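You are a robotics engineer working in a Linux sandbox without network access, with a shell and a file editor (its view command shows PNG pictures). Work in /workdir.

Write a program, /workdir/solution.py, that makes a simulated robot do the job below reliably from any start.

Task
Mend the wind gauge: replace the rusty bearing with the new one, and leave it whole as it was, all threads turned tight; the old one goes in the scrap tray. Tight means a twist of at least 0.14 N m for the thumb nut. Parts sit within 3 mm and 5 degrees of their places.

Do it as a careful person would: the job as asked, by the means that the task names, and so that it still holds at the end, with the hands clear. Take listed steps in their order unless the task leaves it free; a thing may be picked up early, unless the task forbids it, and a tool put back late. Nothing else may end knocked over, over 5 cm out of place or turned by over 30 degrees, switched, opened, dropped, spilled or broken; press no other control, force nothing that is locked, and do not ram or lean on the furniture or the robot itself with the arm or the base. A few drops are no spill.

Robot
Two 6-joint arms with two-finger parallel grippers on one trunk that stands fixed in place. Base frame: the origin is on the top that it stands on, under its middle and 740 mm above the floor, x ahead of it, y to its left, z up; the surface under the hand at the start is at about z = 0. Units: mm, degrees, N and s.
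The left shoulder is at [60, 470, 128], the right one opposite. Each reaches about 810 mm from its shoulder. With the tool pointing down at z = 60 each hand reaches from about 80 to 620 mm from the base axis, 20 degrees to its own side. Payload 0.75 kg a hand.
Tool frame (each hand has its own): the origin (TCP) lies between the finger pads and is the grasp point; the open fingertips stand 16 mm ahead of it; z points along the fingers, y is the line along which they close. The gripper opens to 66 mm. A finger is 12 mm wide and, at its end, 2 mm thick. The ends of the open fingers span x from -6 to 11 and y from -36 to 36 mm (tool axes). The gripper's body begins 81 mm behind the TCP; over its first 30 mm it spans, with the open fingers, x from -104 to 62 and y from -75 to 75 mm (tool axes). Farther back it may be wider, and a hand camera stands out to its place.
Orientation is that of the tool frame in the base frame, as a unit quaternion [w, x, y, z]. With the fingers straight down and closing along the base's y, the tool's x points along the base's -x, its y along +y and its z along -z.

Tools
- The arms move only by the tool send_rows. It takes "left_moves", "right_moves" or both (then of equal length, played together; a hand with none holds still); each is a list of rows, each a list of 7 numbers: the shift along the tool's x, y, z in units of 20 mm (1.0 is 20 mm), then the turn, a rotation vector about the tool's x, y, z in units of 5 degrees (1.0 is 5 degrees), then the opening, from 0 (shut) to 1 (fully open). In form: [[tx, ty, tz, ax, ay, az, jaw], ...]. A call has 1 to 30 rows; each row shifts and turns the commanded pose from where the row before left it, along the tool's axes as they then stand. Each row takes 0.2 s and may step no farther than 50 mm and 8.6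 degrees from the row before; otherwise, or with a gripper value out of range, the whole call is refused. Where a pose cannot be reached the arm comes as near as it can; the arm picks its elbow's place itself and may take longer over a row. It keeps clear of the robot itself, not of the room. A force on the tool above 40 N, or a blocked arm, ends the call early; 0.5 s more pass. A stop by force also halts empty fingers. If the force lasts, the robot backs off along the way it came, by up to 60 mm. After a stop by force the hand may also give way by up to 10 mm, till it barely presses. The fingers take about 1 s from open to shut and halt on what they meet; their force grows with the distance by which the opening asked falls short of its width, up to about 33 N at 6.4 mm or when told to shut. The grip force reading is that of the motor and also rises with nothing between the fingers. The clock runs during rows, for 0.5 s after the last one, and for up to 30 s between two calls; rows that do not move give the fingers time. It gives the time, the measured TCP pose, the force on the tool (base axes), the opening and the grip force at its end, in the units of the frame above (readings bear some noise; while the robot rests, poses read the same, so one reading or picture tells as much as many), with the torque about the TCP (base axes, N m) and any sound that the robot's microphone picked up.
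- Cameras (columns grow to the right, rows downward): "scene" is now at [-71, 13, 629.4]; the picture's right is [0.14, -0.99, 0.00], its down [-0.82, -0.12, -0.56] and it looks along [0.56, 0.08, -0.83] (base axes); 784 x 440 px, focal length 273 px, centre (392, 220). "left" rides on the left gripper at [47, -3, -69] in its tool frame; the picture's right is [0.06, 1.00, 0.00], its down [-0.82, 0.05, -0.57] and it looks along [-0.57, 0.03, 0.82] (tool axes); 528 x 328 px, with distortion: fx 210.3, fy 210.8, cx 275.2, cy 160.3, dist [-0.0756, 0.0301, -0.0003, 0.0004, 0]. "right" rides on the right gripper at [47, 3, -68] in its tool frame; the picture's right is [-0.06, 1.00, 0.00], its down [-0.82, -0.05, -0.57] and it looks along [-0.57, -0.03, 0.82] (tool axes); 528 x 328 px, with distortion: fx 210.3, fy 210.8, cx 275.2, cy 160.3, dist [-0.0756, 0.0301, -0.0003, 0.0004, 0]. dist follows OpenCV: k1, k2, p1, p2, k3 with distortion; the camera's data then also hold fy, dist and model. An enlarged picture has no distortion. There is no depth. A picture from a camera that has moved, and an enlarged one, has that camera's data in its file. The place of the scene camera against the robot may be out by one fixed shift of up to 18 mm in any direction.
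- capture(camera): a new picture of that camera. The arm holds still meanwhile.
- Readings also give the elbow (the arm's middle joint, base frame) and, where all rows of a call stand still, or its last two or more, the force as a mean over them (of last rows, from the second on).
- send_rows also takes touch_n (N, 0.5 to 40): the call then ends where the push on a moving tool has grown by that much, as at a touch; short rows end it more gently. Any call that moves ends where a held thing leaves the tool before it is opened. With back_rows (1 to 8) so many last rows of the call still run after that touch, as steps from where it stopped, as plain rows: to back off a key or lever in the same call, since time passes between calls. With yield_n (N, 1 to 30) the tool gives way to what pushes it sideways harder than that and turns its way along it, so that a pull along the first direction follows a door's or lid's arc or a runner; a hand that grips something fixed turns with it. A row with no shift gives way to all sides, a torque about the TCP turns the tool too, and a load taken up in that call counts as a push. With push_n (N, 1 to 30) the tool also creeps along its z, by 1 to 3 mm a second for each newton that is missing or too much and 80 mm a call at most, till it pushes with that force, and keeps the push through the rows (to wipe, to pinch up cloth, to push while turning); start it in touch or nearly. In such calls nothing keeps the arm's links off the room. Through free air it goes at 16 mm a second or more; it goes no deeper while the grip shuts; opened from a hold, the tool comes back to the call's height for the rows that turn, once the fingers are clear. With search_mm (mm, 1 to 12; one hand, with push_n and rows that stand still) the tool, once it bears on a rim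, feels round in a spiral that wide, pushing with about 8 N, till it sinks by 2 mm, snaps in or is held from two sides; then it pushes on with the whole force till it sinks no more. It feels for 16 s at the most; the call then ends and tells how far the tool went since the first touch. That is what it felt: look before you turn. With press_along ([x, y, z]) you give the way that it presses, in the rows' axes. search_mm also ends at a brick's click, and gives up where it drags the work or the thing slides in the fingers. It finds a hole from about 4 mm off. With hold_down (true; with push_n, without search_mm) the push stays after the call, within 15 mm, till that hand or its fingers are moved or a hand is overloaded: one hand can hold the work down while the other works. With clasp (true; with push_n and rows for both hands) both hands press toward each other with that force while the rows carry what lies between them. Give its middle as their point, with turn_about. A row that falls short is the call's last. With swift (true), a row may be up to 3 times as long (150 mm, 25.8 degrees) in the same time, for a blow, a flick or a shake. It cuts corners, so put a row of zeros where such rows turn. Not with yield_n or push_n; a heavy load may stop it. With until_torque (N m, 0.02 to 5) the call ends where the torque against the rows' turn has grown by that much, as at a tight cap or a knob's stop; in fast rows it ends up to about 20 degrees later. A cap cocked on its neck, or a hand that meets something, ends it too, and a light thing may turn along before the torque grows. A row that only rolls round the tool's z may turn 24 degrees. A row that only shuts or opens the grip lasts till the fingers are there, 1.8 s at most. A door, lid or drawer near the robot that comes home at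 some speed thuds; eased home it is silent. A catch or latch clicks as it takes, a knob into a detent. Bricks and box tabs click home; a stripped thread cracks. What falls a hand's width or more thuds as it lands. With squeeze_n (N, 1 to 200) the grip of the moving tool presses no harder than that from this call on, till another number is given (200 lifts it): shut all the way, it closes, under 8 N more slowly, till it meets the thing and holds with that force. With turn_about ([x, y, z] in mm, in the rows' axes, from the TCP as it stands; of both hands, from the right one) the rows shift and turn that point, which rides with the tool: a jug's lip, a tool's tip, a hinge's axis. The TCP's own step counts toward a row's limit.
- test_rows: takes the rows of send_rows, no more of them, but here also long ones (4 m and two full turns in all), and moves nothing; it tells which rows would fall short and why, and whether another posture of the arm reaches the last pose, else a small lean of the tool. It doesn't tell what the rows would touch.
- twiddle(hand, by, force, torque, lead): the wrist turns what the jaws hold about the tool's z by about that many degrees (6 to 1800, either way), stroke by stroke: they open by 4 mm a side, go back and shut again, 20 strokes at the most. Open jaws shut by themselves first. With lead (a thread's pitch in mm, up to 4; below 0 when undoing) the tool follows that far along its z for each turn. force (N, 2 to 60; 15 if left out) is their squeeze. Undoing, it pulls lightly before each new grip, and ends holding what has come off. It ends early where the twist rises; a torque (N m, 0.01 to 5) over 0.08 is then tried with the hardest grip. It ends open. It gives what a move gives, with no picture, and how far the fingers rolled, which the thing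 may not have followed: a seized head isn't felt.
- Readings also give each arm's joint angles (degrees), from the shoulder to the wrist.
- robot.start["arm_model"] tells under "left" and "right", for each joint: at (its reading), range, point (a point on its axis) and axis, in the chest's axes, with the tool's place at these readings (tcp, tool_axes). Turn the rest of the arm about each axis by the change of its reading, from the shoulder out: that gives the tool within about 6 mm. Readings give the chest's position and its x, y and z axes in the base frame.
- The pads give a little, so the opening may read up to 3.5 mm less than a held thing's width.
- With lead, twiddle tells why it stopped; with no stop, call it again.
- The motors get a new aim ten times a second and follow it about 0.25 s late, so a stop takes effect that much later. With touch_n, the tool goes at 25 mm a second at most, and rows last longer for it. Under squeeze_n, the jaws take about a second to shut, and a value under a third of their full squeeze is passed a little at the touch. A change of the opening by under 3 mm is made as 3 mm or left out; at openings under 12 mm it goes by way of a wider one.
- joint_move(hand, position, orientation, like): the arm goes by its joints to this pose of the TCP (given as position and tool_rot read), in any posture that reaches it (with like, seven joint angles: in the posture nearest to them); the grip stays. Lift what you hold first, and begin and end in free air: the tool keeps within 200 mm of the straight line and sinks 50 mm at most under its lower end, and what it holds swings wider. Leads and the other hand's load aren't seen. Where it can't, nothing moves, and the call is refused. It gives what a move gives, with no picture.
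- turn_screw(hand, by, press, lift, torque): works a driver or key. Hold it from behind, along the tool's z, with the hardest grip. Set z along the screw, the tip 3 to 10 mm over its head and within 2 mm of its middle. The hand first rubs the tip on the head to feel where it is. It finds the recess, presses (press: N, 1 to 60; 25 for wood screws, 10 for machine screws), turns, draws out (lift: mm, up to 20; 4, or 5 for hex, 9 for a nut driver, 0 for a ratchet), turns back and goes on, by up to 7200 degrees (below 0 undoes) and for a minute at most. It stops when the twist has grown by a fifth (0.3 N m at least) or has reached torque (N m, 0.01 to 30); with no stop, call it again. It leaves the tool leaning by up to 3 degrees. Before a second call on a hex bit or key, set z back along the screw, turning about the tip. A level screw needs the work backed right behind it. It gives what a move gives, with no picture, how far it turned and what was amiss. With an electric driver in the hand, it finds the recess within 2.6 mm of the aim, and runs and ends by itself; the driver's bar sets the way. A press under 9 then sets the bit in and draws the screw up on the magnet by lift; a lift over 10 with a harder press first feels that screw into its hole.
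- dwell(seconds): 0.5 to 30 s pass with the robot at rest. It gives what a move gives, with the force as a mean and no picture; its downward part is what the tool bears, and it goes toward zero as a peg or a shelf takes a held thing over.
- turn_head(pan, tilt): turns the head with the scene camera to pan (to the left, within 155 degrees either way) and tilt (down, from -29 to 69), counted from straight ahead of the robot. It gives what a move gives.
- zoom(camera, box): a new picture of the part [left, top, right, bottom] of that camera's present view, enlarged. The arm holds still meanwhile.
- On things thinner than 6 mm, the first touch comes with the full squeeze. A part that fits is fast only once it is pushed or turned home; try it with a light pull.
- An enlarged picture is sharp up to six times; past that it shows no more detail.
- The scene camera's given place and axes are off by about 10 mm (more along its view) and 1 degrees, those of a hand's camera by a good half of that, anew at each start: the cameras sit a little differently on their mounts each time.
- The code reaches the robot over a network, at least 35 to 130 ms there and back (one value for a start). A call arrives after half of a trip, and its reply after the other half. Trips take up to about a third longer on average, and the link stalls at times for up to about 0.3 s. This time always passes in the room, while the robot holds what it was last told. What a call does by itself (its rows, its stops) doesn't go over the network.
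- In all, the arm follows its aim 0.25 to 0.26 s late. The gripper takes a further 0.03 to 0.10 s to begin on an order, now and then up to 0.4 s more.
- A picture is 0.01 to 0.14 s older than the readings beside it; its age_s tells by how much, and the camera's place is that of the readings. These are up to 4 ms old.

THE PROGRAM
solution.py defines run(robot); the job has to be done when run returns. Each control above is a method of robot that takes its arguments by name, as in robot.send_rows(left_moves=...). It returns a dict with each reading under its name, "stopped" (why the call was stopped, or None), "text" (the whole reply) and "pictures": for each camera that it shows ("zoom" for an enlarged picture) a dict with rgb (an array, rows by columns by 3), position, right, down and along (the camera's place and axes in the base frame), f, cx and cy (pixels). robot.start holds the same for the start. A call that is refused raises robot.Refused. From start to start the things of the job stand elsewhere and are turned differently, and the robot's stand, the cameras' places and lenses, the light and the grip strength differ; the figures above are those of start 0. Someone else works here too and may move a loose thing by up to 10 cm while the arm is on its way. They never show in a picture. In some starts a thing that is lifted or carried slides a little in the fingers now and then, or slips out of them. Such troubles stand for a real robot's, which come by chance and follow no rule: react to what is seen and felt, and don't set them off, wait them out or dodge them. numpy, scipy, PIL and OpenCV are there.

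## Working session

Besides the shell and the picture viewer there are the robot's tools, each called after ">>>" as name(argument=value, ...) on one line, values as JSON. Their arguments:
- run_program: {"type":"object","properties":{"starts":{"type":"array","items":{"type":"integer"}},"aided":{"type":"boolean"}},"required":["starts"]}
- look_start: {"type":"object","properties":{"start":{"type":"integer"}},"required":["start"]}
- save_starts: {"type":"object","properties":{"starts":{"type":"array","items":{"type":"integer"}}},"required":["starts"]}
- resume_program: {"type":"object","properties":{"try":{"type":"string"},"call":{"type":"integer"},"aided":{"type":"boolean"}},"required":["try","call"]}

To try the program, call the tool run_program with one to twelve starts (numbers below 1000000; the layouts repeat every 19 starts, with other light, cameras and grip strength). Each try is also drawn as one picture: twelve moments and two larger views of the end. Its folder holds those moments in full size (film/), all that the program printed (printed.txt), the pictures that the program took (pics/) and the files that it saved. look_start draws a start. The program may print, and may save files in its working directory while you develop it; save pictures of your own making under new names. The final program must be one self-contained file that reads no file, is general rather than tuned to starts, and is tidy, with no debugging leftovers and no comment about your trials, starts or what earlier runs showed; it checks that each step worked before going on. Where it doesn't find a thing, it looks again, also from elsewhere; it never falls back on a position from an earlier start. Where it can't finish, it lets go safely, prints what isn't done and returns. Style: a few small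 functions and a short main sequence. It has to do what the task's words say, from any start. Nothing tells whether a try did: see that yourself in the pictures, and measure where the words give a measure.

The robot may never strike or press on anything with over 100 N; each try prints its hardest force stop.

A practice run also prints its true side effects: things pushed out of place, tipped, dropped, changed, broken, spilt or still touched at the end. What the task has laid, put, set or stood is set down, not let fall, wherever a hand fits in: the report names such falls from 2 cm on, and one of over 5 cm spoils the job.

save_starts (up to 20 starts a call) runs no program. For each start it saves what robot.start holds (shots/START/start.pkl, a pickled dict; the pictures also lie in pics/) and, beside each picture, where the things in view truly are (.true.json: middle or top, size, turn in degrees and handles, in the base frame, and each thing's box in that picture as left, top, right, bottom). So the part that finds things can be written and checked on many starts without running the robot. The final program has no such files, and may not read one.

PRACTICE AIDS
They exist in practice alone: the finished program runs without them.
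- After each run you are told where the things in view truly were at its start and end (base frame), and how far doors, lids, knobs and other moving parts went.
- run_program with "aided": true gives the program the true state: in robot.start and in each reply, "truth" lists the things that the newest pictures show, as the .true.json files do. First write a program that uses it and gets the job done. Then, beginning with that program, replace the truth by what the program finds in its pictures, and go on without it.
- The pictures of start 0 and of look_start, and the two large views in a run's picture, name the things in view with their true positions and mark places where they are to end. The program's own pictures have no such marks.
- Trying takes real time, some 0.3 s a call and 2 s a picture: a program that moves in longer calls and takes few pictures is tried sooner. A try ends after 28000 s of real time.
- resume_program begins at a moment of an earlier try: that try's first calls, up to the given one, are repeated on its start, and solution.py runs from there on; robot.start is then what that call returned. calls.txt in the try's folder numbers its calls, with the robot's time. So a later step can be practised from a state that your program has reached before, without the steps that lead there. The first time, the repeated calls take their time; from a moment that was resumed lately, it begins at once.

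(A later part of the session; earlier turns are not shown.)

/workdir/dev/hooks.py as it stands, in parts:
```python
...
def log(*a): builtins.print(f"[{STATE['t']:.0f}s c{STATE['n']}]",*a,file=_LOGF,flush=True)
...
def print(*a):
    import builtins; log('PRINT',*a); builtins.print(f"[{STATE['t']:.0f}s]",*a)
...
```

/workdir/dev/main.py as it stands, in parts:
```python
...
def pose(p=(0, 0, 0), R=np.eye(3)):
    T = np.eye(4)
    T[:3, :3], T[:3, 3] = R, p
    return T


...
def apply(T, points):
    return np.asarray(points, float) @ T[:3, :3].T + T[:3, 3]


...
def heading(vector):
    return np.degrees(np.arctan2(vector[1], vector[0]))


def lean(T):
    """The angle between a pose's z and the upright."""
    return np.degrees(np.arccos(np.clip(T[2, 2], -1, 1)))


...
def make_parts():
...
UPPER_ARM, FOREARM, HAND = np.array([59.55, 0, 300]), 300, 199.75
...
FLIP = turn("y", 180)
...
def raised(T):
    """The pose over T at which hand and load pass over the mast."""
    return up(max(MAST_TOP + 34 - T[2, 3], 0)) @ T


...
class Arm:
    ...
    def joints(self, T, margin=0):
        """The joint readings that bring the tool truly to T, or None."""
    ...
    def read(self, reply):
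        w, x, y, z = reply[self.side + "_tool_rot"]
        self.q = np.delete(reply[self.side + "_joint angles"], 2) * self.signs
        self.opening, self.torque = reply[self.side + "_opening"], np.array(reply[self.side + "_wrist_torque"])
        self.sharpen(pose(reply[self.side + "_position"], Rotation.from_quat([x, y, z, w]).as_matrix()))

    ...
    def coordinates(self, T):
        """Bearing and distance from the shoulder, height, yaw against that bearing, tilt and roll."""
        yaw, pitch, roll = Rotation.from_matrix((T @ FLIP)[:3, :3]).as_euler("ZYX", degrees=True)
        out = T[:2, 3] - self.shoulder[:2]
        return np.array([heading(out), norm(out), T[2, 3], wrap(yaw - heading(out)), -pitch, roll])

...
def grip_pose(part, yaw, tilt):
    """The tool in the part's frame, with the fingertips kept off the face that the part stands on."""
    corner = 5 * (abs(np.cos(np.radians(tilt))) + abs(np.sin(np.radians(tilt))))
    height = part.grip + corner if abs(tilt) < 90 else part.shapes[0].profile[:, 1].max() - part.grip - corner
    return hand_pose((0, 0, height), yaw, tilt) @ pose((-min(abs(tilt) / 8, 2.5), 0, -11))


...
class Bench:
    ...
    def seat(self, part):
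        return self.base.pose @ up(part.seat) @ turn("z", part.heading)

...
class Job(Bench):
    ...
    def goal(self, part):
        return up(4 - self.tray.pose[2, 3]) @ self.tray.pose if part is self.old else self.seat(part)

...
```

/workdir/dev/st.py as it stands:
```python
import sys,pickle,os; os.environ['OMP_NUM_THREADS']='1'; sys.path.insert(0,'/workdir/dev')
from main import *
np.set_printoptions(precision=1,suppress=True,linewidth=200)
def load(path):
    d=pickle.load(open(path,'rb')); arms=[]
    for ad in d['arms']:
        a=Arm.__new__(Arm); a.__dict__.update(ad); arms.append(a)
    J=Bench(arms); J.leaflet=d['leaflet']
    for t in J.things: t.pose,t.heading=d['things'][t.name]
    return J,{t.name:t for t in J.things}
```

View /workdir/pics/m.png

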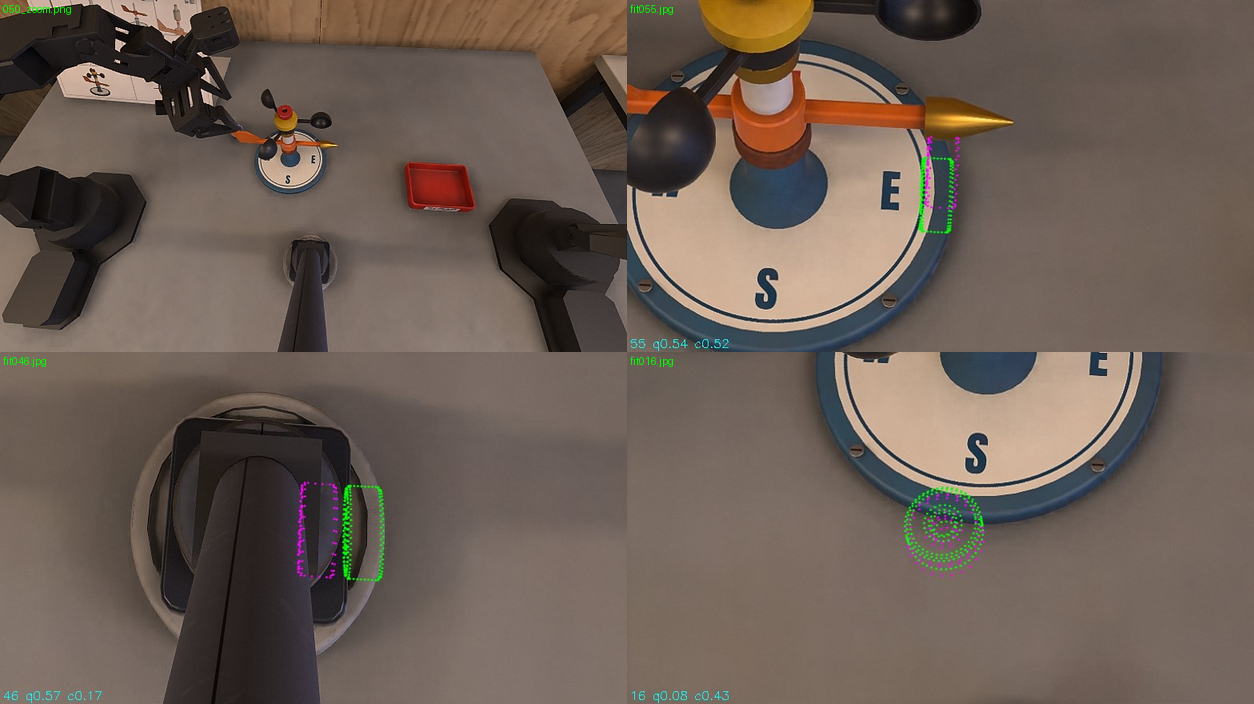

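```bash
cd /workdir && ls runs/026_start1023/state* | tail -3; cat > dev/t18.py <<'EOF'
from st import *
import glob
for s in ('state045','state541'):
    fs=sorted(glob.glob('/workdir/runs/026_start1023/state*.pkl')); f=fs[0] if s=='state045' else fs[-1]
    J,P=load(f); print(f,J.base.pose[:3,3])
    nut=P['nut']; goal=J.seat(nut)
    for a in J.arms:
        print(a.side,a.error[:9],a.shoulder)
        for yaw in (a.coordinates(goal@FLIP)[0],):
            T=goal@grip_pose(nut,yaw,0); print(' q',a.joints(T),a.joints(raised(T)),raised(T)[:3,3])
            x,y,z=apply(raised(T),(0,0,-HAND))-a.shoulder-a.error[6:9]; print(' span',norm([x,y,z]),norm(UPPER_ARM)+FOREARM-4, heading((x,y))-a.error[0])
EOF
cd dev; python3 t18.py; cd ..; awk '/==== rotor home/{f=1} f' runs/026_start2002/log.txt | grep -E "plan|PRINT|done|black q|hold|let_go|lower|grasp" | cut -c1-170 | head -60
```

```text
runs/026_start1023/state460.pkl
runs/026_start1023/state500.pkl
runs/026_start1023/state541.pkl
/workdir/runs/026_start1023/state044.pkl [225.9  14.7   0. ]
left [-0.1 -0.1  0.2  1.6  0.1  0.3 -3.2  2.3  1.3] [ 60.  470.2 128.1]
 q [-69.7  27.3  56.1  -1.6  96.3  -0. ] [-69.7  28.5  48.8  -1.6 102.4  -0. ] [225.9  14.7 230. ]
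 span 573.1006167581462 601.8532368636958 -69.66428991103564
right [ 1.  -0.1 -0.3 -0.  -2.4  2.5  0.   0.   0. ] [  60.  -469.8  128.1]
 q [ 70.1  34.4  44.4   0.  104.   -2.5] [ 70.1  37.3  33.9   0.  111.6  -2.5] [225.9  14.7 230. ]
 span 594.3268448508363 601.8532368636958 70.11517009001562
/workdir/runs/026_start1023/state541.pkl [225.9  14.7   0. ]
left [-0.   0.   0.1  1.6 -0.1  0.2 -3.7  3.2  1.1] [ 60.  470.2 128.1]
 q [-69.7  27.4  55.8  -1.6  96.7   0.1] [-69.7  28.7  48.5  -1.6 102.8   0.1] [225.9  14.7 230. ]
 span 574.0762211175463 601.8532368636958 -69.66850584944373
right [ 1.1 -0.2 -0.1 -0.3 -2.7  2.9 -0.7 -0.5  0. ] [  60.  -469.8  128.1]
 q [ 70.   34.7  43.7   0.3 104.5  -3. ] [ 70.   37.7  33.1   0.3 112.2  -3. ] [225.9  14.7 230. ]
 span 594.9456165618527 601.8532368636958 69.95860771860514
[724s c459] plan left tilt 10 [440.26 151.83  -2.05] -> [227.19  66.55 142.  ] shunned 1 rest 0->0 cpu 0.1
[736s c464]   fit130 black q=0.70 c=0.82 d=[ 0.63  0.4  -0.42  0.    0.   -0.17] |z|=0.2
[738s c466]   fit131 black q=0.66 c=0.81 d=[-0.28 -0.17  0.11  0.   -0.    0.1 ] |z|=0.2
[746s c472] > grasp left rotor
[748s c473] PRINT Starting over: the fingers missed the rotor.
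[760s c479]   fit132 black q=0.20 c=0.19 d=[-0.05 -0.06 -0.01  0.    0.   -0.83] |z|=0.2
[760s c480]   fit133 black q=0.83 c=0.89 d=[ 6.5  -2.24 -0.13  0.   -0.   -1.74] |z|=1.2
[760s c484] plan left tilt 10 [425.19 178.51  -0.13] -> [227.19  66.55 142.  ] shunned 3 rest 0->0 cpu 0.0
[776s c489]   fit135 black q=0.62 c=0.86 d=[ 0.99  2.97 -1.41  0.   -0.    0.1 ] |z|=0.9
[780s c492]   fit136 black q=0.67 c=0.87 d=[-0.66 -0.37 -0.45 -0.    0.    0.06] |z|=0.4
[783s c494] > grasp left rotor
[789s c497]   fit137 black q=0.54 c=0.78 d=[ 0.35  2.73 -1.51 -1.23  0.2  -1.03] |z|=2.2
[789s c497]   fit138 black q=0.62 c=0.77 d=[ 1.13  4.99  0.07  0.27 -0.37 -1.11] |z|=1.2
[789s c497]   fit139 black q=0.61 c=0.77 d=[ 1.15  5.    0.09  0.24 -0.42 -1.1 ] |z|=0.7
[789s c497] hold True [ 1.29  5.56 -0.53  0.49 -0.46 -1.23] o 28.9 truth ([429.0, 161.0, 231.0], -63.0, 1)
[794s c500]   fit140 black q=0.59 c=0.75 d=[-0.09 -0.14  0.47 -0.19  0.51 -0.17] |z|=0.6
[794s c500]   fit141 black q=0.59 c=0.74 d=[-0.09 -0.15  0.5  -0.13  0.68 -0.22] |z|=0.3
[794s c500]   fit142 black q=0.58 c=0.74 d=[-0.09 -0.15  0.51 -0.15  0.69 -0.22] |z|=0.2
[794s c500] hold True [ 1.2   5.42 -0.07  0.3   0.05 -1.4 ] o 28.9 truth ([222.0, 43.0, 224.0], -90.0, 1)
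[814s c515]   fit146 black q=0.57 c=0.75 d=[-0.04 -0.05  0.06 -0.31  0.13 -0.25] |z|=0.2
[814s c515]   fit147 black q=0.57 c=0.75 d=[-0.04 -0.04  0.07 -0.3   0.15 -0.25] |z|=0.1
[814s c515]   fit148 black q=0.57 c=0.75 d=[-0.04 -0.05  0.06 -0.31  0.14 -0.25] |z|=0.1
[814s c515] hold True [ 1.15  5.37 -0.01 -0.    0.19 -1.65] o 28.9 truth ([224.0, 46.0, 223.0], -90.0, 0)
[827s c524] > lower left 
[828s c525] > let_go left 
[831s c529]   fit151 black q=0.71 c=0.75 d=[ 0.35  0.22 -0.51  0.   -0.    2.33] |z|=0.9
[831s c529] done rotor [227.38  66.91 141.49] 33.5 truth ([225.0, 45.0, 162.0], -88.0, 0)
[831s c531] plan left tilt 10 [138.9  208.2   -0.09] -> [227.19  66.55 166.  ] shunned 3 rest 0->0 cpu 0.1
[846s c540] > grasp left hood
[852s c543] hold True [ 0.03 -0.09 -0.78  0.67  0.1   0.24] o 42.9 truth ([143.0, 203.0, 220.0], -68.0, 0)
[856s c546] hold True [ 0.02  0.07 -0.73  1.06  0.14  0.24] o 42.9 truth ([228.0, 60.0, 218.0], -19.0, 1)
[864s c552] hold True [-0.    0.05 -0.74  0.98  0.2   0.24] o 42.9 truth ([227.0, 60.0, 213.0], -19.0, 1)
[874s c561] > lower left 
[875s c562] > let_go left 
[878s c566] done hood [226.99  66.89 164.95] 70.0 truth ([226.0, 60.0, 174.0], -19.0, 0)
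[878s c568] plan left tilt 0 [230.9  268.34   1.08] -> [227.19  66.55 184.  ] shunned 3 rest 0->0 cpu 0.0
[894s c579] > grasp left nut
[900s c582] hold True [-0.36  0.98 -0.55  0.    0.04 -0.01] o 26.6 truth ([235.0, 262.0, 218.0], 1.0, 1)
[907s c586] hold True [-0.25  0.71 -0.22  0.    0.04 -0.01] o 26.6 truth ([228.0, 60.0, 215.0], 134.0, 0)
[918s c596] hold True [-0.39  1.08 -0.38  0.    0.04 -0.01] o 26.6 truth ([227.0, 61.0, 213.0], 134.0, 1)
[921s c598] > lower left 
[924s c602] hold True [-0.42  1.09 -0.24  0.    0.04 -0.01] o 26.6 truth ([226.0, 62.0, 219.0], 134.0, 2)
[931s c608] hold True [-0.47  1.12 -0.22  0.    0.04 -0.01] o 26.6 truth ([226.0, 63.0, 213.0], 133.0, 1)
[934s c610] > lower left 
[936s c614] hold True [-0.53  1.14 -0.15  0.    0.04 -0.01] o 26.6 truth ([229.0, 62.0, 218.0], 133.0, 1)
[946s c623] hold True [-0.35  0.88 -0.22  0.    0.04 -0.01] o 26.6 truth ([226.0, 63.0, 213.0], 134.0, 1)
[949s c625] > lower left 
[951s c629] hold True [-0.5   1.12 -0.25  0.    0.04 -0.01] o 26.6 truth ([228.0, 61.0, 219.0], 133.0, 2)
[961s c637] hold True [-0.5   1.12 -0.2   0.    0.04 -0.01] o 26.6 truth ([227.0, 61.0, 215.0], 134.0, 1)
[964s c639] > lower left 
[966s c641] PRINT Starting over: the nut doesn't take the thread.
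[969s c645] hold True [-0.56  1.3  -0.12  0.    0.04 -0.01] o 26.6 truth ([227.0, 58.0, 221.0], 135.0, 2)
[979s c650] hold True [-0.61  1.41 -0.34  0.    0.04 -0.01] o 26.6 truth ([383.0, 114.0, 39.0], 13.0, 1)
[981s c651] > lower left 
[983s c653] > let_go left 
[996s c666] plan left tilt 0 [384.04 117.65   0.19] -> [227.19  66.55 184.  ] shunned 5 rest 0->0 cpu 0.1
[1031s c683] > grasp left nut
[1036s c686] hold True [-0.33  0.44 -1.86 -0.24 -0.09 -0.58] o 25.1 truth ([386.0, 115.0, 220.0], 16.0, 0)
[1043s c689] hold True [-0.01  0.09 -2.28 -0.24 -0.09 -0.58] o 25.1 truth ([222.0, 58.0, 218.0], 147.0, 1)
[1054s c699] hold True [ 0.19 -0.12 -2.56 -0.24 -0.09 -0.58] o 25.1 truth ([227.0, 61.0, 214.0], 148.0, 1)
```

```bash
cd /workdir && cat > dev/t19.py <<'EOF'
import pickle,sys
for run in sys.argv[2:]:
    d=pickle.load(open(f'/workdir/runs/{run}/trace.pkl','rb')); last=None; out=[]
    for n,m,k,r in d['trace']:
        for t in r.get('truth') or []:
            if t['name']==sys.argv[1] and 'centre' in t and m in('zoom','capture'):
                v=(t['yaw'],t['centre'][2])
                if v!=last: out.append(f"c{n}:{v[0]:.0f}/{v[1]:.0f}"); last=v
    print(run,' '.join(out[-9:]))
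EOF
python3 dev/t19.py "cup rotor" 026_start2002 026_start2004 026_start2009 026_start2001; awk '/==== nut home/{f=1} f' runs/026_start2002/log.txt | sed -n 1,75p | cut -c1-150
```

```text
026_start2002 c159:-91/227 c163:-82/48 c169:-80/20 c478:-63/20 c497:-63/231 c500:-90/224 c508:-90/223 c528:-88/162 c794:-85/162
026_start2004 c487:-91/225 c489:-90/225 c499:-86/162 c514:-86/228 c517:-90/230 c518:-90/229 c524:-91/227 c531:-90/224 c540:-88/162
026_start2009 c154:-94/218 c158:-101/50 c163:-99/20 c429:-100/231 c433:-91/227 c434:-91/228 c441:-91/225 c445:-91/227 c456:-89/162
026_start2001 c2:-90/162 c160:-92/226 c164:-62/51 c170:-58/20 c467:-59/231 c470:-90/230 c478:-90/226 c480:-90/227 c493:-89/162
[878s c566] ==== nut home
[878s c568] plan left tilt 0 [230.9  268.34   1.08] -> [227.19  66.55 184.  ] shunned 3 rest 0->0 cpu 0.0
[878s c568] > reach_for left nut
[881s c569]   move l [-67.1 436.9 230.   47.1  11.4   0. ] miss [ 0.35 -0.11 -0.88] 0.3deg F [-4.4  8.3 -5.3] o51.7 
[884s c570]   move l [-49.7 264.5 230.   -0.3  -0.    0. ] miss [-3.59  4.28  0.  ] 0.5deg F [ 3.4 -6.7  2.8] o51.7 
[886s c571]   move l [-49.7 264.5  70.1  -0.3  -0.    0. ] miss [-0.56 -1.98  2.74] 0.4deg F [ 0.5 -1.3  4. ] o51.7 
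[886s c572]   fit162 red q=0.53 c=0.77 d=[-0.97  1.02  0.17  0.   -0.   -0.  ] |z|=0.2
[888s c573]   move l [-49.8 263.2  42.3  -0.2  -0.   -0. ] miss [1.81 3.44 0.1 ] 0.3deg F [-0.4 -0.8  4. ] o51.7 
[889s c574]   move l [-49.8 263.2  42.3  -0.2  -0.   -0. ] miss [ 1.48 -1.94  2.04] 0.2deg F [-4.7  6.4 -0.5] o51.7 
[890s c575]   move l [-49.8 263.2  42.3  -0.2  -0.   -0. ] miss [0.47 0.03 0.29] 0.4deg F [ 4.3 -5.9  0. ] o51.7 
[890s c576]   fit163 red q=0.54 c=0.76 d=[-0.61 -0.17 -0.31  0.    0.   -0.  ] |z|=0.4
[892s c577]   move l [-50.  263.1  19.9  -0.   -0.   -0. ] miss [-1.92  0.63 -2.25] 0.4deg F [1.  0.  3.8] o51.7 
[893s c578]   move l [-50.  263.1  19.9  -0.   -0.   -0. ] miss [ 0.57 -0.93  0.69] 0.7deg F [ 1.7  1.2 -5.2] o51.7 
[894s c579]   move l [-50.  263.1  19.9  -0.   -0.   -0. ] miss [-0.39 -0.72 -0.06] 0.0deg F [-6.7  3.8  0.7] o51.7 
[894s c579] > grasp left nut
[896s c580] > lift left
[900s c581]   move l [-50.1 263.1 230.   -0.4  -0.2  -0.1] miss [ 2.89  0.35 -0.3 ] 0.8deg F [ 0.2  0.1 -5. ] o26.6 
[900s c582]   fit164 red q=0.52 c=0.76 d=[-0.05  0.29 -0.33  0.53  0.27  0.  ] |z|=0.4
[900s c582]   fit165 red q=0.56 c=0.78 d=[-0.25  0.69 -0.61  2.5   1.38  0.  ] |z|=0.3
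[900s c582]   fit166 red q=0.56 c=0.78 d=[-0.27  0.7  -0.6   2.55  1.47  0.  ] |z|=0.2
[900s c582] hold True [-0.36  0.98 -0.55  0.    0.04 -0.01] o 26.6 truth ([235.0, 262.0, 218.0], 1.0, 1)
[900s c582] > start_nut left
[900s c582] > aim_at_mast left 
[900s c582] > hover left  
[906s c584]   move l [-67.4 436.  230.  149.9   0.    0. ] miss [ 0.51 -0.62 -0.27] 0.3deg F [-3.1 11.9 -6.1] o26.6 
[907s c585]   move l [-67.4 436.  227.6 149.9   0.    0. ] miss [ 0.54 -0.52 -0.71] 0.4deg F [  6.8 -11.    4.4] o26.6 
[907s c586]   fit167 red q=0.58 c=0.73 d=[ 0.11 -0.27  0.33  1.11  0.43  0.  ] |z|=0.4
[907s c586]   fit168 red q=0.58 c=0.74 d=[-0.05  0.05  0.24  2.74  1.26  0.  ] |z|=0.3
[907s c586]   fit169 red q=0.58 c=0.74 d=[-0.08  0.07  0.24  2.8   1.47  0.  ] |z|=0.2
[907s c586] hold True [-0.25  0.71 -0.22  0.    0.04 -0.01] o 26.6 truth ([228.0, 60.0, 215.0], 134.0, 0)
[907s c587]   fit170 blue+white+steel+orange+brass+ q=0.78 c=0.70 d=[-0.88  0.66 -0.04 -0.14  0.11 -0.33] |z|=1.1
[911s c588]   move l [-67.4 436.2 225.2 149.9   0.    0. ] miss [ 1.06 -0.05 -1.66] 0.4deg F [  6.9 -12.2   3.6] o26.6 
[912s c589]   move l [-67.4 436.2 225.2 149.9   0.    0. ] miss [-1.14 -1.15 -1.74] 0.5deg F [ 4.3 -7.8  2. ] o26.6 
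[913s c590]   move l [-67.4 436.2 225.2 149.9   0.    0. ] miss [ 2.57  0.32 -1.53] 0.4deg F [ 2.7 -9.2  0.9] o26.6 
[914s c591]   move l [-67.4 436.2 225.2 149.9   0.    0. ] miss [-1.44 -0.27 -1.23] 0.6deg F [ 0.7 -1.1 -4. ] o26.6 
[915s c592]   move l [-67.4 436.2 225.2 149.9   0.    0. ] miss [-0.61 -0.67  0.88] 0.6deg F [ 4.2 -8.2  1.3] o26.6 
[916s c593]   move l [-67.4 436.2 225.2 149.9   0.    0. ] miss [0.26 0.18 0.74] 0.7deg F [-2.   0.9  2.2] o26.6 
[916s c594]   fit171 blue+white+steel+orange+brass+ q=0.73 c=0.73 d=[ 0.09  0.01 -0.2  -0.   -0.01 -0.02] |z|=0.4
[918s c595]   move l [-67.4 436.2 225.2 149.9   0.    0. ] miss [-0.09 -0.38 -0.4 ] 0.6deg F [-2.2  2.9 -0.9] o26.6 
[918s c596]   fit172 red q=0.57 c=0.71 d=[ 0.06 -0.08  0.07  0.66  0.24  0.  ] |z|=0.2
[918s c596]   fit173 red q=0.59 c=0.74 d=[-0.14  0.37 -0.16  3.17  1.22  0.  ] |z|=0.3
[918s c596]   fit174 red q=0.59 c=0.74 d=[-0.18  0.41 -0.12  3.24  1.44  0.  ] |z|=0.2
[918s c596] hold True [-0.39  1.08 -0.38  0.    0.04 -0.01] o 26.6 truth ([227.0, 61.0, 213.0], 134.0, 1)
[920s c597]   move l [-67.4 435.9 219.4 149.9   0.    0. ] miss [ 0.96 -0.61  0.56] 0.7deg F [ 5.6 -9.8  4. ] o26.6 
[921s c598]   move l [-67.4 435.9 219.4 149.9   0.    0. ] miss [ 0.15  0.09 -0.55] 0.5deg F [  5.3 -12.8   3.8] o26.6 
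[921s c598] > lower left 
[922s c599]   move l [-67.4 435.9 208.9 149.9   0.    0. ] miss [-0.92  0.27  5.68] 1.0deg F [  4.9 -10.7   6.6] o26.6 
[922s c599] > lift left
[924s c600]   move l [-67.5 435.3 230.  150.4  -0.7  -0.5] miss [-0.26 -0.14  1.05] 0.3deg F [-3.9 10.6 -5. ] o26.6 
[924s c600] > aim_at_mast left 
[924s c600] > hover left  
[924s c602]   fit175 red q=0.58 c=0.75 d=[ 0.13 -0.34  0.23  1.01  0.43  0.  ] |z|=0.4
[924s c602]   fit176 red q=0.58 c=0.77 d=[-0.04  0.01  0.13  2.77  1.28  0.  ] |z|=0.3
[924s c602]   fit177 red q=0.58 c=0.77 d=[-0.08  0.07  0.18  2.96  1.41  0.  ] |z|=0.2
[924s c602] hold True [-0.42  1.09 -0.24  0.    0.04 -0.01] o 26.6 truth ([226.0, 62.0, 219.0], 134.0, 2)
[924s c603]   fit178 blue+white+steel+orange+brass+ q=0.75 c=0.73 d=[-0.33  0.35 -0.07  0.02  0.03  0.03] |z|=0.7
[927s c604]   move l [-67.4 435.8 225.2 149.9   0.    0. ] miss [-0.22 -0.31  3.9 ] 1.0deg F [-3.4  5.8 -1.2] o26.6 
[928s c605]   move l [-67.4 435.8 225.2 149.9   0.    0. ] miss [ 0.11 -0.06  0.34] 0.2deg F [-4.6  8.8 -4.2] o26.6 
[928s c606]   fit179 blue+white+steel+orange+brass+ q=0.76 c=0.74 d=[-0.11 -0.11  0.02 -0.01  0.01 -0.05] |z|=0.4
[931s c607]   move l [-67.4 435.8 225.2 149.9   0.    0. ] miss [-0.01  0.59 -1.05] 0.4deg F [-0.6 -1.1  2.9] o26.6 
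[931s c608]   fit180 red q=0.55 c=0.72 d=[ 0.13 -0.3   0.17  1.07  0.43  0.  ] |z|=0.4
[931s c608]   fit181 red q=0.57 c=0.74 d=[-0.04  0.03  0.02  2.83  1.37  0.  ] |z|=0.3
[931s c608]   fit182 red q=0.56 c=0.74 d=[-0.08  0.07  0.04  2.91  1.52  0.  ] |z|=0.2
[931s c608] hold True [-0.47  1.12 -0.22  0.    0.04 -0.01] o 26.6 truth ([226.0, 63.0, 213.0], 133.0, 1)
[932s c609]   move l [-67.4 435.8 219.2 149.9   0.    0. ] miss [-0.42  0.15 -1.28] 0.3deg F [  5.9 -11.8   4.5] o26.6 
[934s c610]   move l [-67.4 435.8 219.2 149.9   0.    0. ] miss [-0.19 -0.23 -0.2 ] 0.3deg F [ 1.5  0.2 -3.8] o26.6 
[934s c610] > lower left 
[935s c611]   move l [-67.4 435.8 208.7 149.9   0.    0. ] miss [ 0.2  -0.66  5.95] 0.9deg F [ 1.4 -8.5  5.9] o26.6 
[935s c611] > lift left
[936s c612]   move l [-67.4 436.5 230.  149.9  -0.6  -0.5] miss [ 2.54  0.29 -0.87] 0.2deg F [-5.2  8.9 -6.2] o26.6 
[936s c612] > aim_at_mast left 
[936s c612] > hover left  
[936s c614]   fit183 red q=0.57 c=0.73 d=[ 0.15 -0.29  0.17  1.14  0.46  0.  ] |z|=0.4
[936s c614]   fit184 red q=0.60 c=0.74 d=[-0.03  0.01  0.07  2.65  1.36  0.  ] |z|=0.3
[936s c614]   fit185 red q=0.60 c=0.74 d=[-0.06  0.02  0.07  2.69  1.51  0.  ] |z|=0.2
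```

```bash
cd /workdir && cat > dev/t20.py <<'EOF'
import pickle,sys,glob,re
for run in sorted(glob.glob('/workdir/runs/02[2356]_*')):
    try: d=pickle.load(open(f'{run}/trace.pkl','rb'))
    except Exception: continue
    res=[]
    for name,zs in (('wind vane',97),('cup rotor',162)):
        last=None; out=[]
        for n,m,k,r in d['trace']:
            for t in r.get('truth') or []:
                if t['name']==name and 'centre' in t and m in('zoom','capture'):
                    v=(round(t['yaw']),abs(t['centre'][2]-zs)<2)
                    if v!=last: out.append(v); last=v
        i=max([j for j,v in enumerate(out) if not v[1]],default=0)
        res.append(' '.join(f"{(v[0]+150)%120-60:+d}" for v in out[i:]))
    L=open(run+'/log.txt').read(); sides=[re.findall(r'> let_go (\w)',L[L.find(f'==== {p} home'):])[:1] for p in ('vane','rotor')]
    print(run[-13:],sides[0],f'{res[0]:20s}',sides[1],res[1])
EOF
python3 dev/t20.py
```

```text
s/022_start39 ['l'] +0 +0                ['l'] -1 -1
s/022_start40 ['l'] +0 +0                ['l'] -1 +0
s/022_start41 [] +0                   [] -9
s/022_start43 ['l'] -1 -1                ['l'] -1 +1
s/022_start46 ['l'] +0 +0                ['l'] +0 +1
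s/022_start49 ['l'] +0 +0                ['l'] +0 -1
s/023_start50 ['l'] +0 +1 +0 +1          ['l'] +0 +0
s/023_start51 ['l'] +1 +0                ['l'] -1 +0
s/023_start52 ['l'] +1 +1                ['l'] +0 +1
s/023_start53 ['l'] +0 +0                ['l'] -1 +0
s/023_start54 ['r'] +0 +0                ['r'] +0 +0
s/023_start55 ['l'] +0 +0                ['l'] +0 +0
s/023_start56 ['l'] +0 +0                ['l'] +0 +1
s/023_start57 ['l'] +0 +0                ['l'] +0 +0
s/023_start59 ['l'] +0 +0                ['l'] -1 +0
s/023_start60 ['l'] +0 +0                ['l'] -1 +0
s/023_start62 ['l'] +0 +0                ['l'] +0 +0
s/023_start66 ['r'] +0 -3 -2             ['r'] -1 +0
025_start1007 ['l'] +1 +1                ['l'] +0 +0
025_start1009 ['l'] +0 +0                ['l'] -1 -3
025_start1012 ['l'] +0 +0                ['l'] +0 +1
025_start1016 ['r'] +0 +0                ['r'] +0 +0
025_start1023 [] +0                   [] +0
025_start1030 ['l'] +1 +0                ['l'] +0 +0
025_start1040 ['l'] +0 +0                ['l'] +0 +0
025_start1046 ['l'] +0 +0                ['l'] -1 +0
025_start1052 ['l'] +0 +0                ['l'] -1 -1
025_start1056 ['l'] +0 +0                ['l'] +0 -1
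025_start1060 ['l'] +0 +0                ['l'] +0 +1
025_start1063 ['l'] +0 +0                ['l'] -1 +0
026_start1023 ['r'] +0 +0                ['r'] -1 -1
026_start2000 ['l'] +0 +1                ['l'] +0 +0
026_start2001 ['l'] +1 +0                ['l'] +0 +1
026_start2002 ['l'] +1 +1                ['l'] +0 +2 +5
026_start2003 ['l'] +0 +0                ['l'] +0 +0
026_start2004 ['r'] +0 -2                ['r'] +0 +2
026_start2005 [] +30                  [] +43
026_start2006 ['l'] +0 +2                ['l'] -1 +0
026_start2007 ['l'] +0 +0                ['l'] +0 +1 +0
026_start2008 ['l'] +0 +1                ['l'] -1 -1
026_start2009 ['l'] +0 +0                ['l'] -1 +1
026_start2010 ['l'] +0 +0                ['l'] +0 +0
```

```bash
cd /workdir && awk '/c699\]/{f=1} f' runs/026_start2002/log.txt | cut -c1-140 | awk 'NR<22 || NR>78' | head -70
```

```text
[1054s c699]   fit238 red q=0.56 c=0.74 d=[ 0.21 -0.21 -0.28  1.48  1.27  0.  ] |z|=0.6
[1054s c699]   fit239 red q=0.54 c=0.74 d=[ 0.23 -0.22 -0.38  1.57  1.34  0.  ] |z|=0.2
[1054s c699]   fit240 red q=0.54 c=0.74 d=[ 0.23 -0.22 -0.38  1.57  1.33  0.  ] |z|=0.1
[1054s c699] hold True [ 0.19 -0.12 -2.56 -0.24 -0.09 -0.58] o 25.1 truth ([227.0, 61.0, 214.0], 148.0, 1)
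[1056s c700]   move l [-67.5 437.  221.6 150.   -0.2   0.1] miss [ 0.96 -0.41  0.03] 0.5deg F [ 1.2 -1.4  3.8] o25.1 
[1057s c701]   move l [-67.5 437.  221.6 150.   -0.2   0.1] miss [-0.04  0.07 -0.66] 0.2deg F [  4.9 -12.6   2.9] o25.1 
[1057s c701] > lower left 
[1058s c702]   move l [-67.5 437.  211.1 150.   -0.2   0.1] miss [-0.44 -0.73  1.03] 0.5deg F [  3.1 -11.4   2.8] o25.1 
[1059s c703]   move l [-67.5 437.  207.1 150.   -0.2   0.1] miss [-0.53 -0.73  4.87] 0.9deg F [-0.2 -6.4 14.3] o25.1 
[1066s c705]   roll 150.5 z 210.1 o25.1 F [-1.4, -3.1, 10.1] Tz -0.14 
[1068s c706]   move l [ -67.6  437.6  218.1 -146.5   -0.4    0.8] miss [ 0.09 -0.14 -7.83] 1.2deg F [ -7.6  11.3 -12.5] o25.1 
[1069s c707] > run_nut_down left
[1073s c708]   roll -149.6 z 215.2 o38.0 F [1.2, -3.2, 0.8] Tz 0.11 
[1074s c709]   move l [-67.5 436.9 210.  153.8   0.    0. ] miss [ 1.1  -0.84  0.02] 0.2deg F [  7.  -11.5   3.9] o38.0 
[1075s c710]   move l [-67.5 436.9 210.  153.8   0.    0. ] miss [0.32 0.96 1.27] 0.2deg F [  6.5 -11.2   4.4] o38.0 
[1076s c711]   move l [-67.5 436.9 210.  153.8   0.    0. ] miss [ 0.12  0.38 -1.66] 0.2deg F [0.3 0.6 3.4] o38.0 
[1077s c712]   move l [-67.5 436.9 210.  153.8   0.    0. ] miss [-0.18 -0.59 -1.19] 0.3deg F [-1.7  6.  -1.7] o38.0 
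[1078s c713]   move l [-67.5 436.9 210.  153.8   0.    0. ] miss [ 1.4   0.32 -0.89] 0.3deg F [  4.7 -11.1   2.1] o38.0 
[1079s c714]   move l [-67.5 436.9 210.  153.8   0.    0. ] miss [-1.58  0.59  0.02] 0.3deg F [  5.8 -10.5   3.1] o38.0 
[1079s c714] > grasp left nut
[1081s c716]   move l [-67.5 436.1 208.7 153.5  -0.2  -0.4] miss [-0.    0.02  1.41] 0.1deg F [  6.6 -11.7   5.9] o26.6 
[1214s c785]   move l [-67.5 436.9 203.4  44.5   0.   -0. ] miss [-3.03 -0.75 -1.91] 0.1deg F [ 5.7 -9.9  3.5] o38.0 
[1215s c786]   move l [-67.5 436.9 203.4  44.5   0.   -0. ] miss [1.5  0.06 2.23] 0.2deg F [-2.4  2.4 -5.1] o38.0 
[1216s c787]   move l [-67.5 436.9 203.4  44.5   0.   -0. ] miss [-1.32  0.56 -1.78] 0.4deg F [ 4.2 -7.3  0. ] o38.0 
[1217s c788]   move l [-67.5 436.9 203.4  44.5   0.   -0. ] miss [ 2.47  0.26 -0.5 ] 0.1deg F [-5.6 10.1 -4.8] o38.0 
[1217s c788] > grasp left nut
[1219s c790]   roll -38.4 z 202.7 o27.0 F [-5.9, 6.7, -0.1] Tz -0.39 
[1220s c791]   roll -36.7 z 202.7 o27.0 F [-6.4, 7.8, 0.1] Tz -0.41 
[1220s c791] > let_go left 
[1223s c793]   move l [-67.3 438.9 227.8  39.8  -0.2   0. ] miss [ 2.36  0.48 -1.02] 0.2deg F [-4.3 11.1 -5.4] o51.7 
[1223s c794]   fit241 blue+white+steel+orange+brass+ q=0.69 c=0.68 d=[ 0.54 -0.47 -0.1   0.26 -0.14  0.05] |z|=0.9
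[1223s c794]   fit242 blue+white+steel+orange+brass+ q=0.69 c=0.68 d=[ 0.53 -0.46 -0.1   0.26 -0.14  0.02] |z|=0.7
[1223s c795]   fit243 red q=0.60 c=0.68 d=[-0.41  0.27  0.48 -0.   -0.   -0.  ] |z|=0.5
[1223s c795] done nut [226.79  66.81 184.48] 0.0 truth ([226.0, 60.0, 192.0], 152.0, 0)
[1223s c795] PRINT The wind gauge is mended.
[1223s c795] > free_hand left
[1236s c797] > free_hand right
[1236s c797] > free_hand left
[1236s c797] > free_hand right
[1236s c797] > free_hand left
[1236s c797] > free_hand right
[1236s c797] real 2064.471350669861 cpu 192.69045
```

```bash
cd /workdir && cat > dev/t21.py <<'EOF'
from tools import *
import glob,collections
N={'steel+seal':'new bearing','rust':'rusty bearing','orange+brass':'wind vane','white':'long spacer','brass':'brass bush','black':'cup rotor','yellow':'rain hood','red':'thumb nut'}
P={p.name:p for p in make_parts()}; M=dict(zip(N.values(),['new bearing','rusty bearing','vane','spacer','bush','rotor','hood','nut']))
good=collections.defaultdict(list); bad=collections.defaultdict(list)
for run in sorted(glob.glob('/workdir/runs/02[2356]_*')):
    try: d=pickle.load(open(f'{run}/trace.pkl','rb'))
    except Exception: continue
    T={n:r.get('truth') for n,m,k,r in d['trace']}; cam={n:k.get('camera') for n,m,k,r in d['trace']}
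    best={}
    for f in d['fits']:
        if f['name'] not in N or f['S'].shape[1]!=4: continue
        sh=np.abs(f['S'][:3,:2]).max()
        if sh<4 : continue
        ok=f['q']>0.4 and f['c']>(0.05 if f['q']>0.65 else 0.2)
        if not ok: continue
        W=f['camera']@f['pose']; name=N[f['name']]; tr=[t for t in T[f['call']] or [] if t['name']==name and 'centre' in t]
        if name=='thumb nut' and any(t['name']=='scrap tray' and 'centre' in t and norm(np.array(t['centre'][:2])-W[:2,3])<25 for t in T[f['call']] or []): continue
        true=bool(tr) and norm(np.array(tr[0]['centre'][:2])-W[:2,3])<(40 if M[name] in('rotor',) else 28)
        eye='head' if cam[f['call']]=='scene' else ('far' if norm(f['pose'][:3,3])>190 else 'near')
        tum=lean(W)>30
        key=(f['call'],true,tum)
        if key not in best or f['q']>best[key][0]: best[key]=(f['q'],f['c'],name,eye,true,tum,run[-9:],f['k'])
    for q,c,name,eye,true,tum,r,k in best.values(): (good if true else bad)[name,eye,tum].append((q,c,r,k))
for title,D in (('true',good),('false',bad)):
    print(title)
    for key in sorted(D):
        q=np.array([x[0] for x in D[key]]); c=np.array([x[1] for x in D[key]])
        print(' ',key,len(q),'q',np.percentile(q,[0,10,50,100]),'c',np.percentile(c,[0,10,50,100]), sorted(set(x[2] for x in D[key]))[:4] if title=='false' else '')
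EOF
cd dev && python3 t21.py
```

```text
true
  ('brass bush', 'head', np.False_) 4 q [0.69 0.7  0.76 0.81] c [0.61 0.62 0.7  0.78] 
  ('brass bush', 'head', np.True_) 2 q [0.61 0.62 0.63 0.64] c [0.82 0.82 0.83 0.84] 
  ('brass bush', 'near', np.False_) 43 q [0.63 0.69 0.79 0.88] c [0.34 0.48 0.76 0.86] 
  ('brass bush', 'near', np.True_) 2 q [0.71 0.72 0.74 0.77] c [0.63 0.65 0.71 0.79] 
  ('cup rotor', 'head', np.False_) 4 q [0.78 0.78 0.8  0.83] c [0.86 0.87 0.88 0.9 ] 
  ('cup rotor', 'near', np.False_) 42 q [0.62 0.72 0.78 0.84] c [0.75 0.78 0.82 0.88] 
  ('long spacer', 'near', np.False_) 39 q [0.8  0.85 0.89 0.94] c [0.4  0.46 0.54 0.71] 
  ('new bearing', 'far', np.False_) 5 q [0.46 0.47 0.53 0.72] c [0.69 0.7  0.72 0.78] 
  ('new bearing', 'far', np.True_) 5 q [0.45 0.47 0.5  0.75] c [1. 1. 1. 1.] 
  ('new bearing', 'head', np.False_) 48 q [0.63 0.66 0.7  0.81] c [0.83 0.83 0.84 0.88] 
  ('new bearing', 'head', np.True_) 5 q [0.41 0.41 0.41 0.44] c [1. 1. 1. 1.] 
  ('new bearing', 'near', np.False_) 50 q [0.46 0.62 0.71 0.77] c [0.23 0.45 0.75 0.87] 
  ('rain hood', 'head', np.False_) 1 q [0.92 0.92 0.92 0.92] c [0.86 0.86 0.86 0.86] 
  ('rain hood', 'head', np.True_) 1 q [0.83 0.83 0.83 0.83] c [0.81 0.81 0.81 0.81] 
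  ('rain hood', 'near', np.False_) 40 q [0.86 0.87 0.9  0.93] c [0.62 0.7  0.77 0.85] 
  ('rusty bearing', 'near', np.False_) 1 q [0.77 0.77 0.77 0.77] c [0.76 0.76 0.76 0.76] 
  ('thumb nut', 'far', np.False_) 2 q [0.64 0.64 0.65 0.67] c [0.85 0.85 0.86 0.88] 
  ('thumb nut', 'far', np.True_) 1 q [0.44 0.44 0.44 0.44] c [0.84 0.84 0.84 0.84] 
  ('thumb nut', 'head', np.False_) 9 q [0.6  0.61 0.73 0.74] c [0.81 0.82 0.88 0.89] 
  ('thumb nut', 'head', np.True_) 8 q [0.42 0.42 0.54 0.56] c [0.66 0.74 0.87 0.88] 
  ('thumb nut', 'near', np.False_) 43 q [0.49 0.54 0.59 0.71] c [0.64 0.69 0.77 0.84] 
  ('wind vane', 'head', np.False_) 4 q [0.88 0.88 0.89 0.9 ] c [0.83 0.84 0.87 0.88] 
  ('wind vane', 'near', np.False_) 41 q [0.73 0.85 0.89 0.94] c [0.7  0.73 0.8  0.87] 
false
  ('new bearing', 'far', np.True_) 7 q [0.41 0.42 0.47 0.52] c [0.43 0.44 0.66 1.  ] ['start2005']
  ('new bearing', 'head', np.True_) 5 q [0.41 0.41 0.42 0.54] c [0.52 0.71 1.   1.  ] ['start2005']
  ('new bearing', 'near', np.True_) 1 q [0.51 0.51 0.51 0.51] c [0.65 0.65 0.65 0.65] ['start2005']
  ('thumb nut', 'far', np.True_) 4 q [0.41 0.41 0.44 0.99] c [0.06 0.14 0.32 0.46] ['start1023']
  ('thumb nut', 'head', np.False_) 27 q [0.55 0.59 0.62 0.66] c [0.77 0.77 0.78 0.79] ['2_start40', '2_start41', '2_start46', '2_start49']
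```

```bash
cd /workdir && grep -B14 -A3 "was stopped" runs/026_start2003/log.txt | cut -c1-260; echo; grep -B16 "fingers missed" runs/026_start2002/log.txt | cut -c1-160; python3 - <<'EOF'
import pickle
d=pickle.load(open('/workdir/runs/026_start2002/trace.pkl','rb'))
for n,m,k,r in d['trace']:
    if 463<=n<=480:
        print(n,m,[(t['centre'],t['yaw'],t['tilt']) for t in r.get('truth') or [] if t['name']=='cup rotor' and 'centre' in t], r.get('left_opening'), r.get('left_contact_force'))
EOF
```

```text
[420s c264]   move r [ 54.6 291.9  21.8 -36.1  31.2   0.6] miss [1.12 1.81 4.84] 0.9deg F [-4.8 -2.6 13. ] o33.9 
[420s c264] > let_go right 
[423s c266]   move r [ 54.4 292.4  63.8 -36.4  31.4   0.9] miss [ 0.67 -0.3   0.53] 0.3deg F [-0.1 -1.3 -6.3] o44.7 
[423s c267]   fit70 rust q=0.73 c=0.68 d=[ 0.85  1.76 -1.61 -0.   -0.   -0.  ] |z|=1.0
[423s c267] done rusty bearing [ 232.01 -230.32    2.39] -31.0 truth ([229.0, -220.0, 11.0], -120.0, 0)
[423s c267] ==== new bearing home
[426s c268]   move r [ 54.2 292.5 230.  -36.4  31.6   1.2] miss [-2.1  -0.8   0.55] 0.5deg F [-0.2  0.1 -6. ] o44.7 
[435s c272] plan left tilt 30 [206.46 388.98   0.19] -> [286.18  99.02  60.  ] shunned 0 rest 0->0 cpu 0.1
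[435s c272] > reach_for left new bearing
[442s c273]   move l [ -27.9  168.7  230.  -112.1   30.     0. ] miss [ 1.13 -0.07 -0.02] 0.4deg F [1.  0.2 3.8] o58.8 
[444s c274]   move l [ -27.9  168.7   70.8 -112.1   30.     0. ] miss [ 3.3  -1.5  -2.35] 1.0deg F [ 1.3 -2.   4.2] o58.8 
[444s c275]   fit71 steel+seal q=0.72 c=0.72 d=[-2.96  0.27 -0.01  0.    0.   -0.  ] |z|=0.5
[446s c276]   ! send_rows None ["left hand out of reach, approached as far as the arm can: row 3 (row 3: the arm would meet the robot's body; short by 4.0 mm and 0.0 degrees)"]
[446s c276]   move l [ -28.3  166.    42.8 -111.7   30.    -0. ] miss [ 2.2  -0.55  4.09] 0.7deg F [ 1.5 -1.   3.8] o58.8 STOPPED
[446s c276] PRINT Starting over: the left arm was stopped.
[446s c276] > recover new bearing 
[446s c276] > free_hand left
[448s c277]   move l [ -28.1  168.2  230.  -111.9   29.6    0.5] miss [-0.07  0.36 -1.37] 0.9deg F [-0.3  1.6 -5.3] o58.8 

[711s c454] done bush [227.2   66.42 129.44] 20.0 truth ([226.0, 60.0, 136.0], -68.0, 0)
[711s c454] ==== rotor home
[714s c455]   move r [ 72.7 558.  230.   17.2  14.9  -0.1] miss [-0.22  0.07 -0.11] 0.6deg F [ -6.2 -16.9  -7.9] o54.0 
[724s c459] plan left tilt 10 [440.26 151.83  -2.05] -> [227.19  66.55 142.  ] shunned 1 rest 0->0 cpu 0.1
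[724s c459] > reach_for left rotor
[736s c463]   move l [-39.9 495.3  68.8 -23.   10.    0. ] miss [ 1.7   3.01 -0.11] 0.9deg F [ 1.1 -2.2  3.8] o55.5 
[736s c464]   fit130 black q=0.70 c=0.82 d=[ 0.63  0.4  -0.42  0.    0.   -0.17] |z|=0.2
[738s c465]   move l [-39.8 495.   40.4 -23.3  10.    0. ] miss [0.19 1.59 0.87] 0.3deg F [ 1.5 -0.7  3.8] o55.5 
[738s c466]   fit131 black q=0.66 c=0.81 d=[-0.28 -0.17  0.11  0.   -0.    0.1 ] |z|=0.2
[741s c467]   move l [-39.8 495.2  18.5 -23.2  10.    0. ] miss [ 2.41 -0.1   8.19] 1.0deg F [ 1.3  0.6 12.3] o55.5 
[742s c468]   move l [-39.8 495.2  18.5 -23.2  10.    0. ] miss [ 2.76 -0.77  8.12] 1.5deg F [-3.9  3.  14.2] o55.5 
[743s c469]   move l [-39.8 495.2  18.5 -23.2  10.    0. ] miss [ 5.28 -3.08  8.39] 1.5deg F [-7.1  7.8 13.8] o55.5 
[744s c470]   move l [-39.8 495.2  18.5 -23.2  10.    0. ] miss [ 4.88 -2.88  8.09] 1.5deg F [-3.2  3.7 16.1] o55.9 
[745s c471]   move l [-39.8 495.2  18.5 -23.2  10.    0. ] miss [ 5.07 -2.89  7.99] 1.5deg F [ 5.  -2.8 22.9] o55.5 
[746s c472]   move l [-39.8 495.2  18.5 -23.2  10.    0. ] miss [-0.01  0.25 -3.54] 0.3deg F [ 0.9  2.8 14.3] o55.5 
[746s c472] > grasp left rotor
[748s c473] PRINT Starting over: the fingers missed the rotor.
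463 send_rows [([442.0, 127.0, 20.0], -80.0, 0)] 55.5 [1.1, -2.2, 3.8]
464 zoom [([442.0, 127.0, 20.0], -80.0, 0)] None None
465 send_rows [([442.0, 127.0, 20.0], -80.0, 0)] 55.5 [1.5, -0.7, 3.8]
466 zoom [([442.0, 127.0, 20.0], -80.0, 0)] None None
467 send_rows [([445.0, 125.0, 20.0], -80.0, 3)] 55.5 [1.3, 0.6, 12.3]
468 send_rows [([445.0, 125.0, 21.0], -80.0, 3)] 55.5 [-3.9, 3.0, 14.2]
469 send_rows [([448.0, 122.0, 20.0], -80.0, 3)] 55.5 [-7.1, 7.8, 13.8]
470 send_rows [([448.0, 122.0, 21.0], -80.0, 3)] 55.9 [-3.2, 3.7, 16.1]
471 send_rows [([448.0, 122.0, 21.0], -80.0, 3)] 55.5 [5.0, -2.8, 22.9]
472 send_rows [([436.0, 152.0, 20.0], -29.0, 0)] 55.5 [0.9, 2.8, 14.3]
473 send_rows [([430.0, 156.0, 20.0], -62.0, 0)] 1.5 [4.0, 0.2, 16.0]
474 send_rows [([430.0, 156.0, 20.0], -63.0, 0)] 53.6 [-12.2, 4.4, 26.5]
475 send_rows [([430.0, 156.0, 20.0], -63.0, 0)] 55.5 [-12.2, 8.5, -5.8]
476 send_rows [([430.0, 156.0, 20.0], -63.0, 0)] 55.5 [5.4, -2.8, 6.2]
477 send_rows [([430.0, 156.0, 20.0], -63.0, 0)] 55.5 [1.2, -1.5, -4.0]
478 zoom [([430.0, 156.0, 20.0], -63.0, 0)] None None
479 zoom [([430.0, 156.0, 20.0], -63.0, 0)] None None
480 zoom [([430.0, 156.0, 20.0], -63.0, 0)] None None
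```

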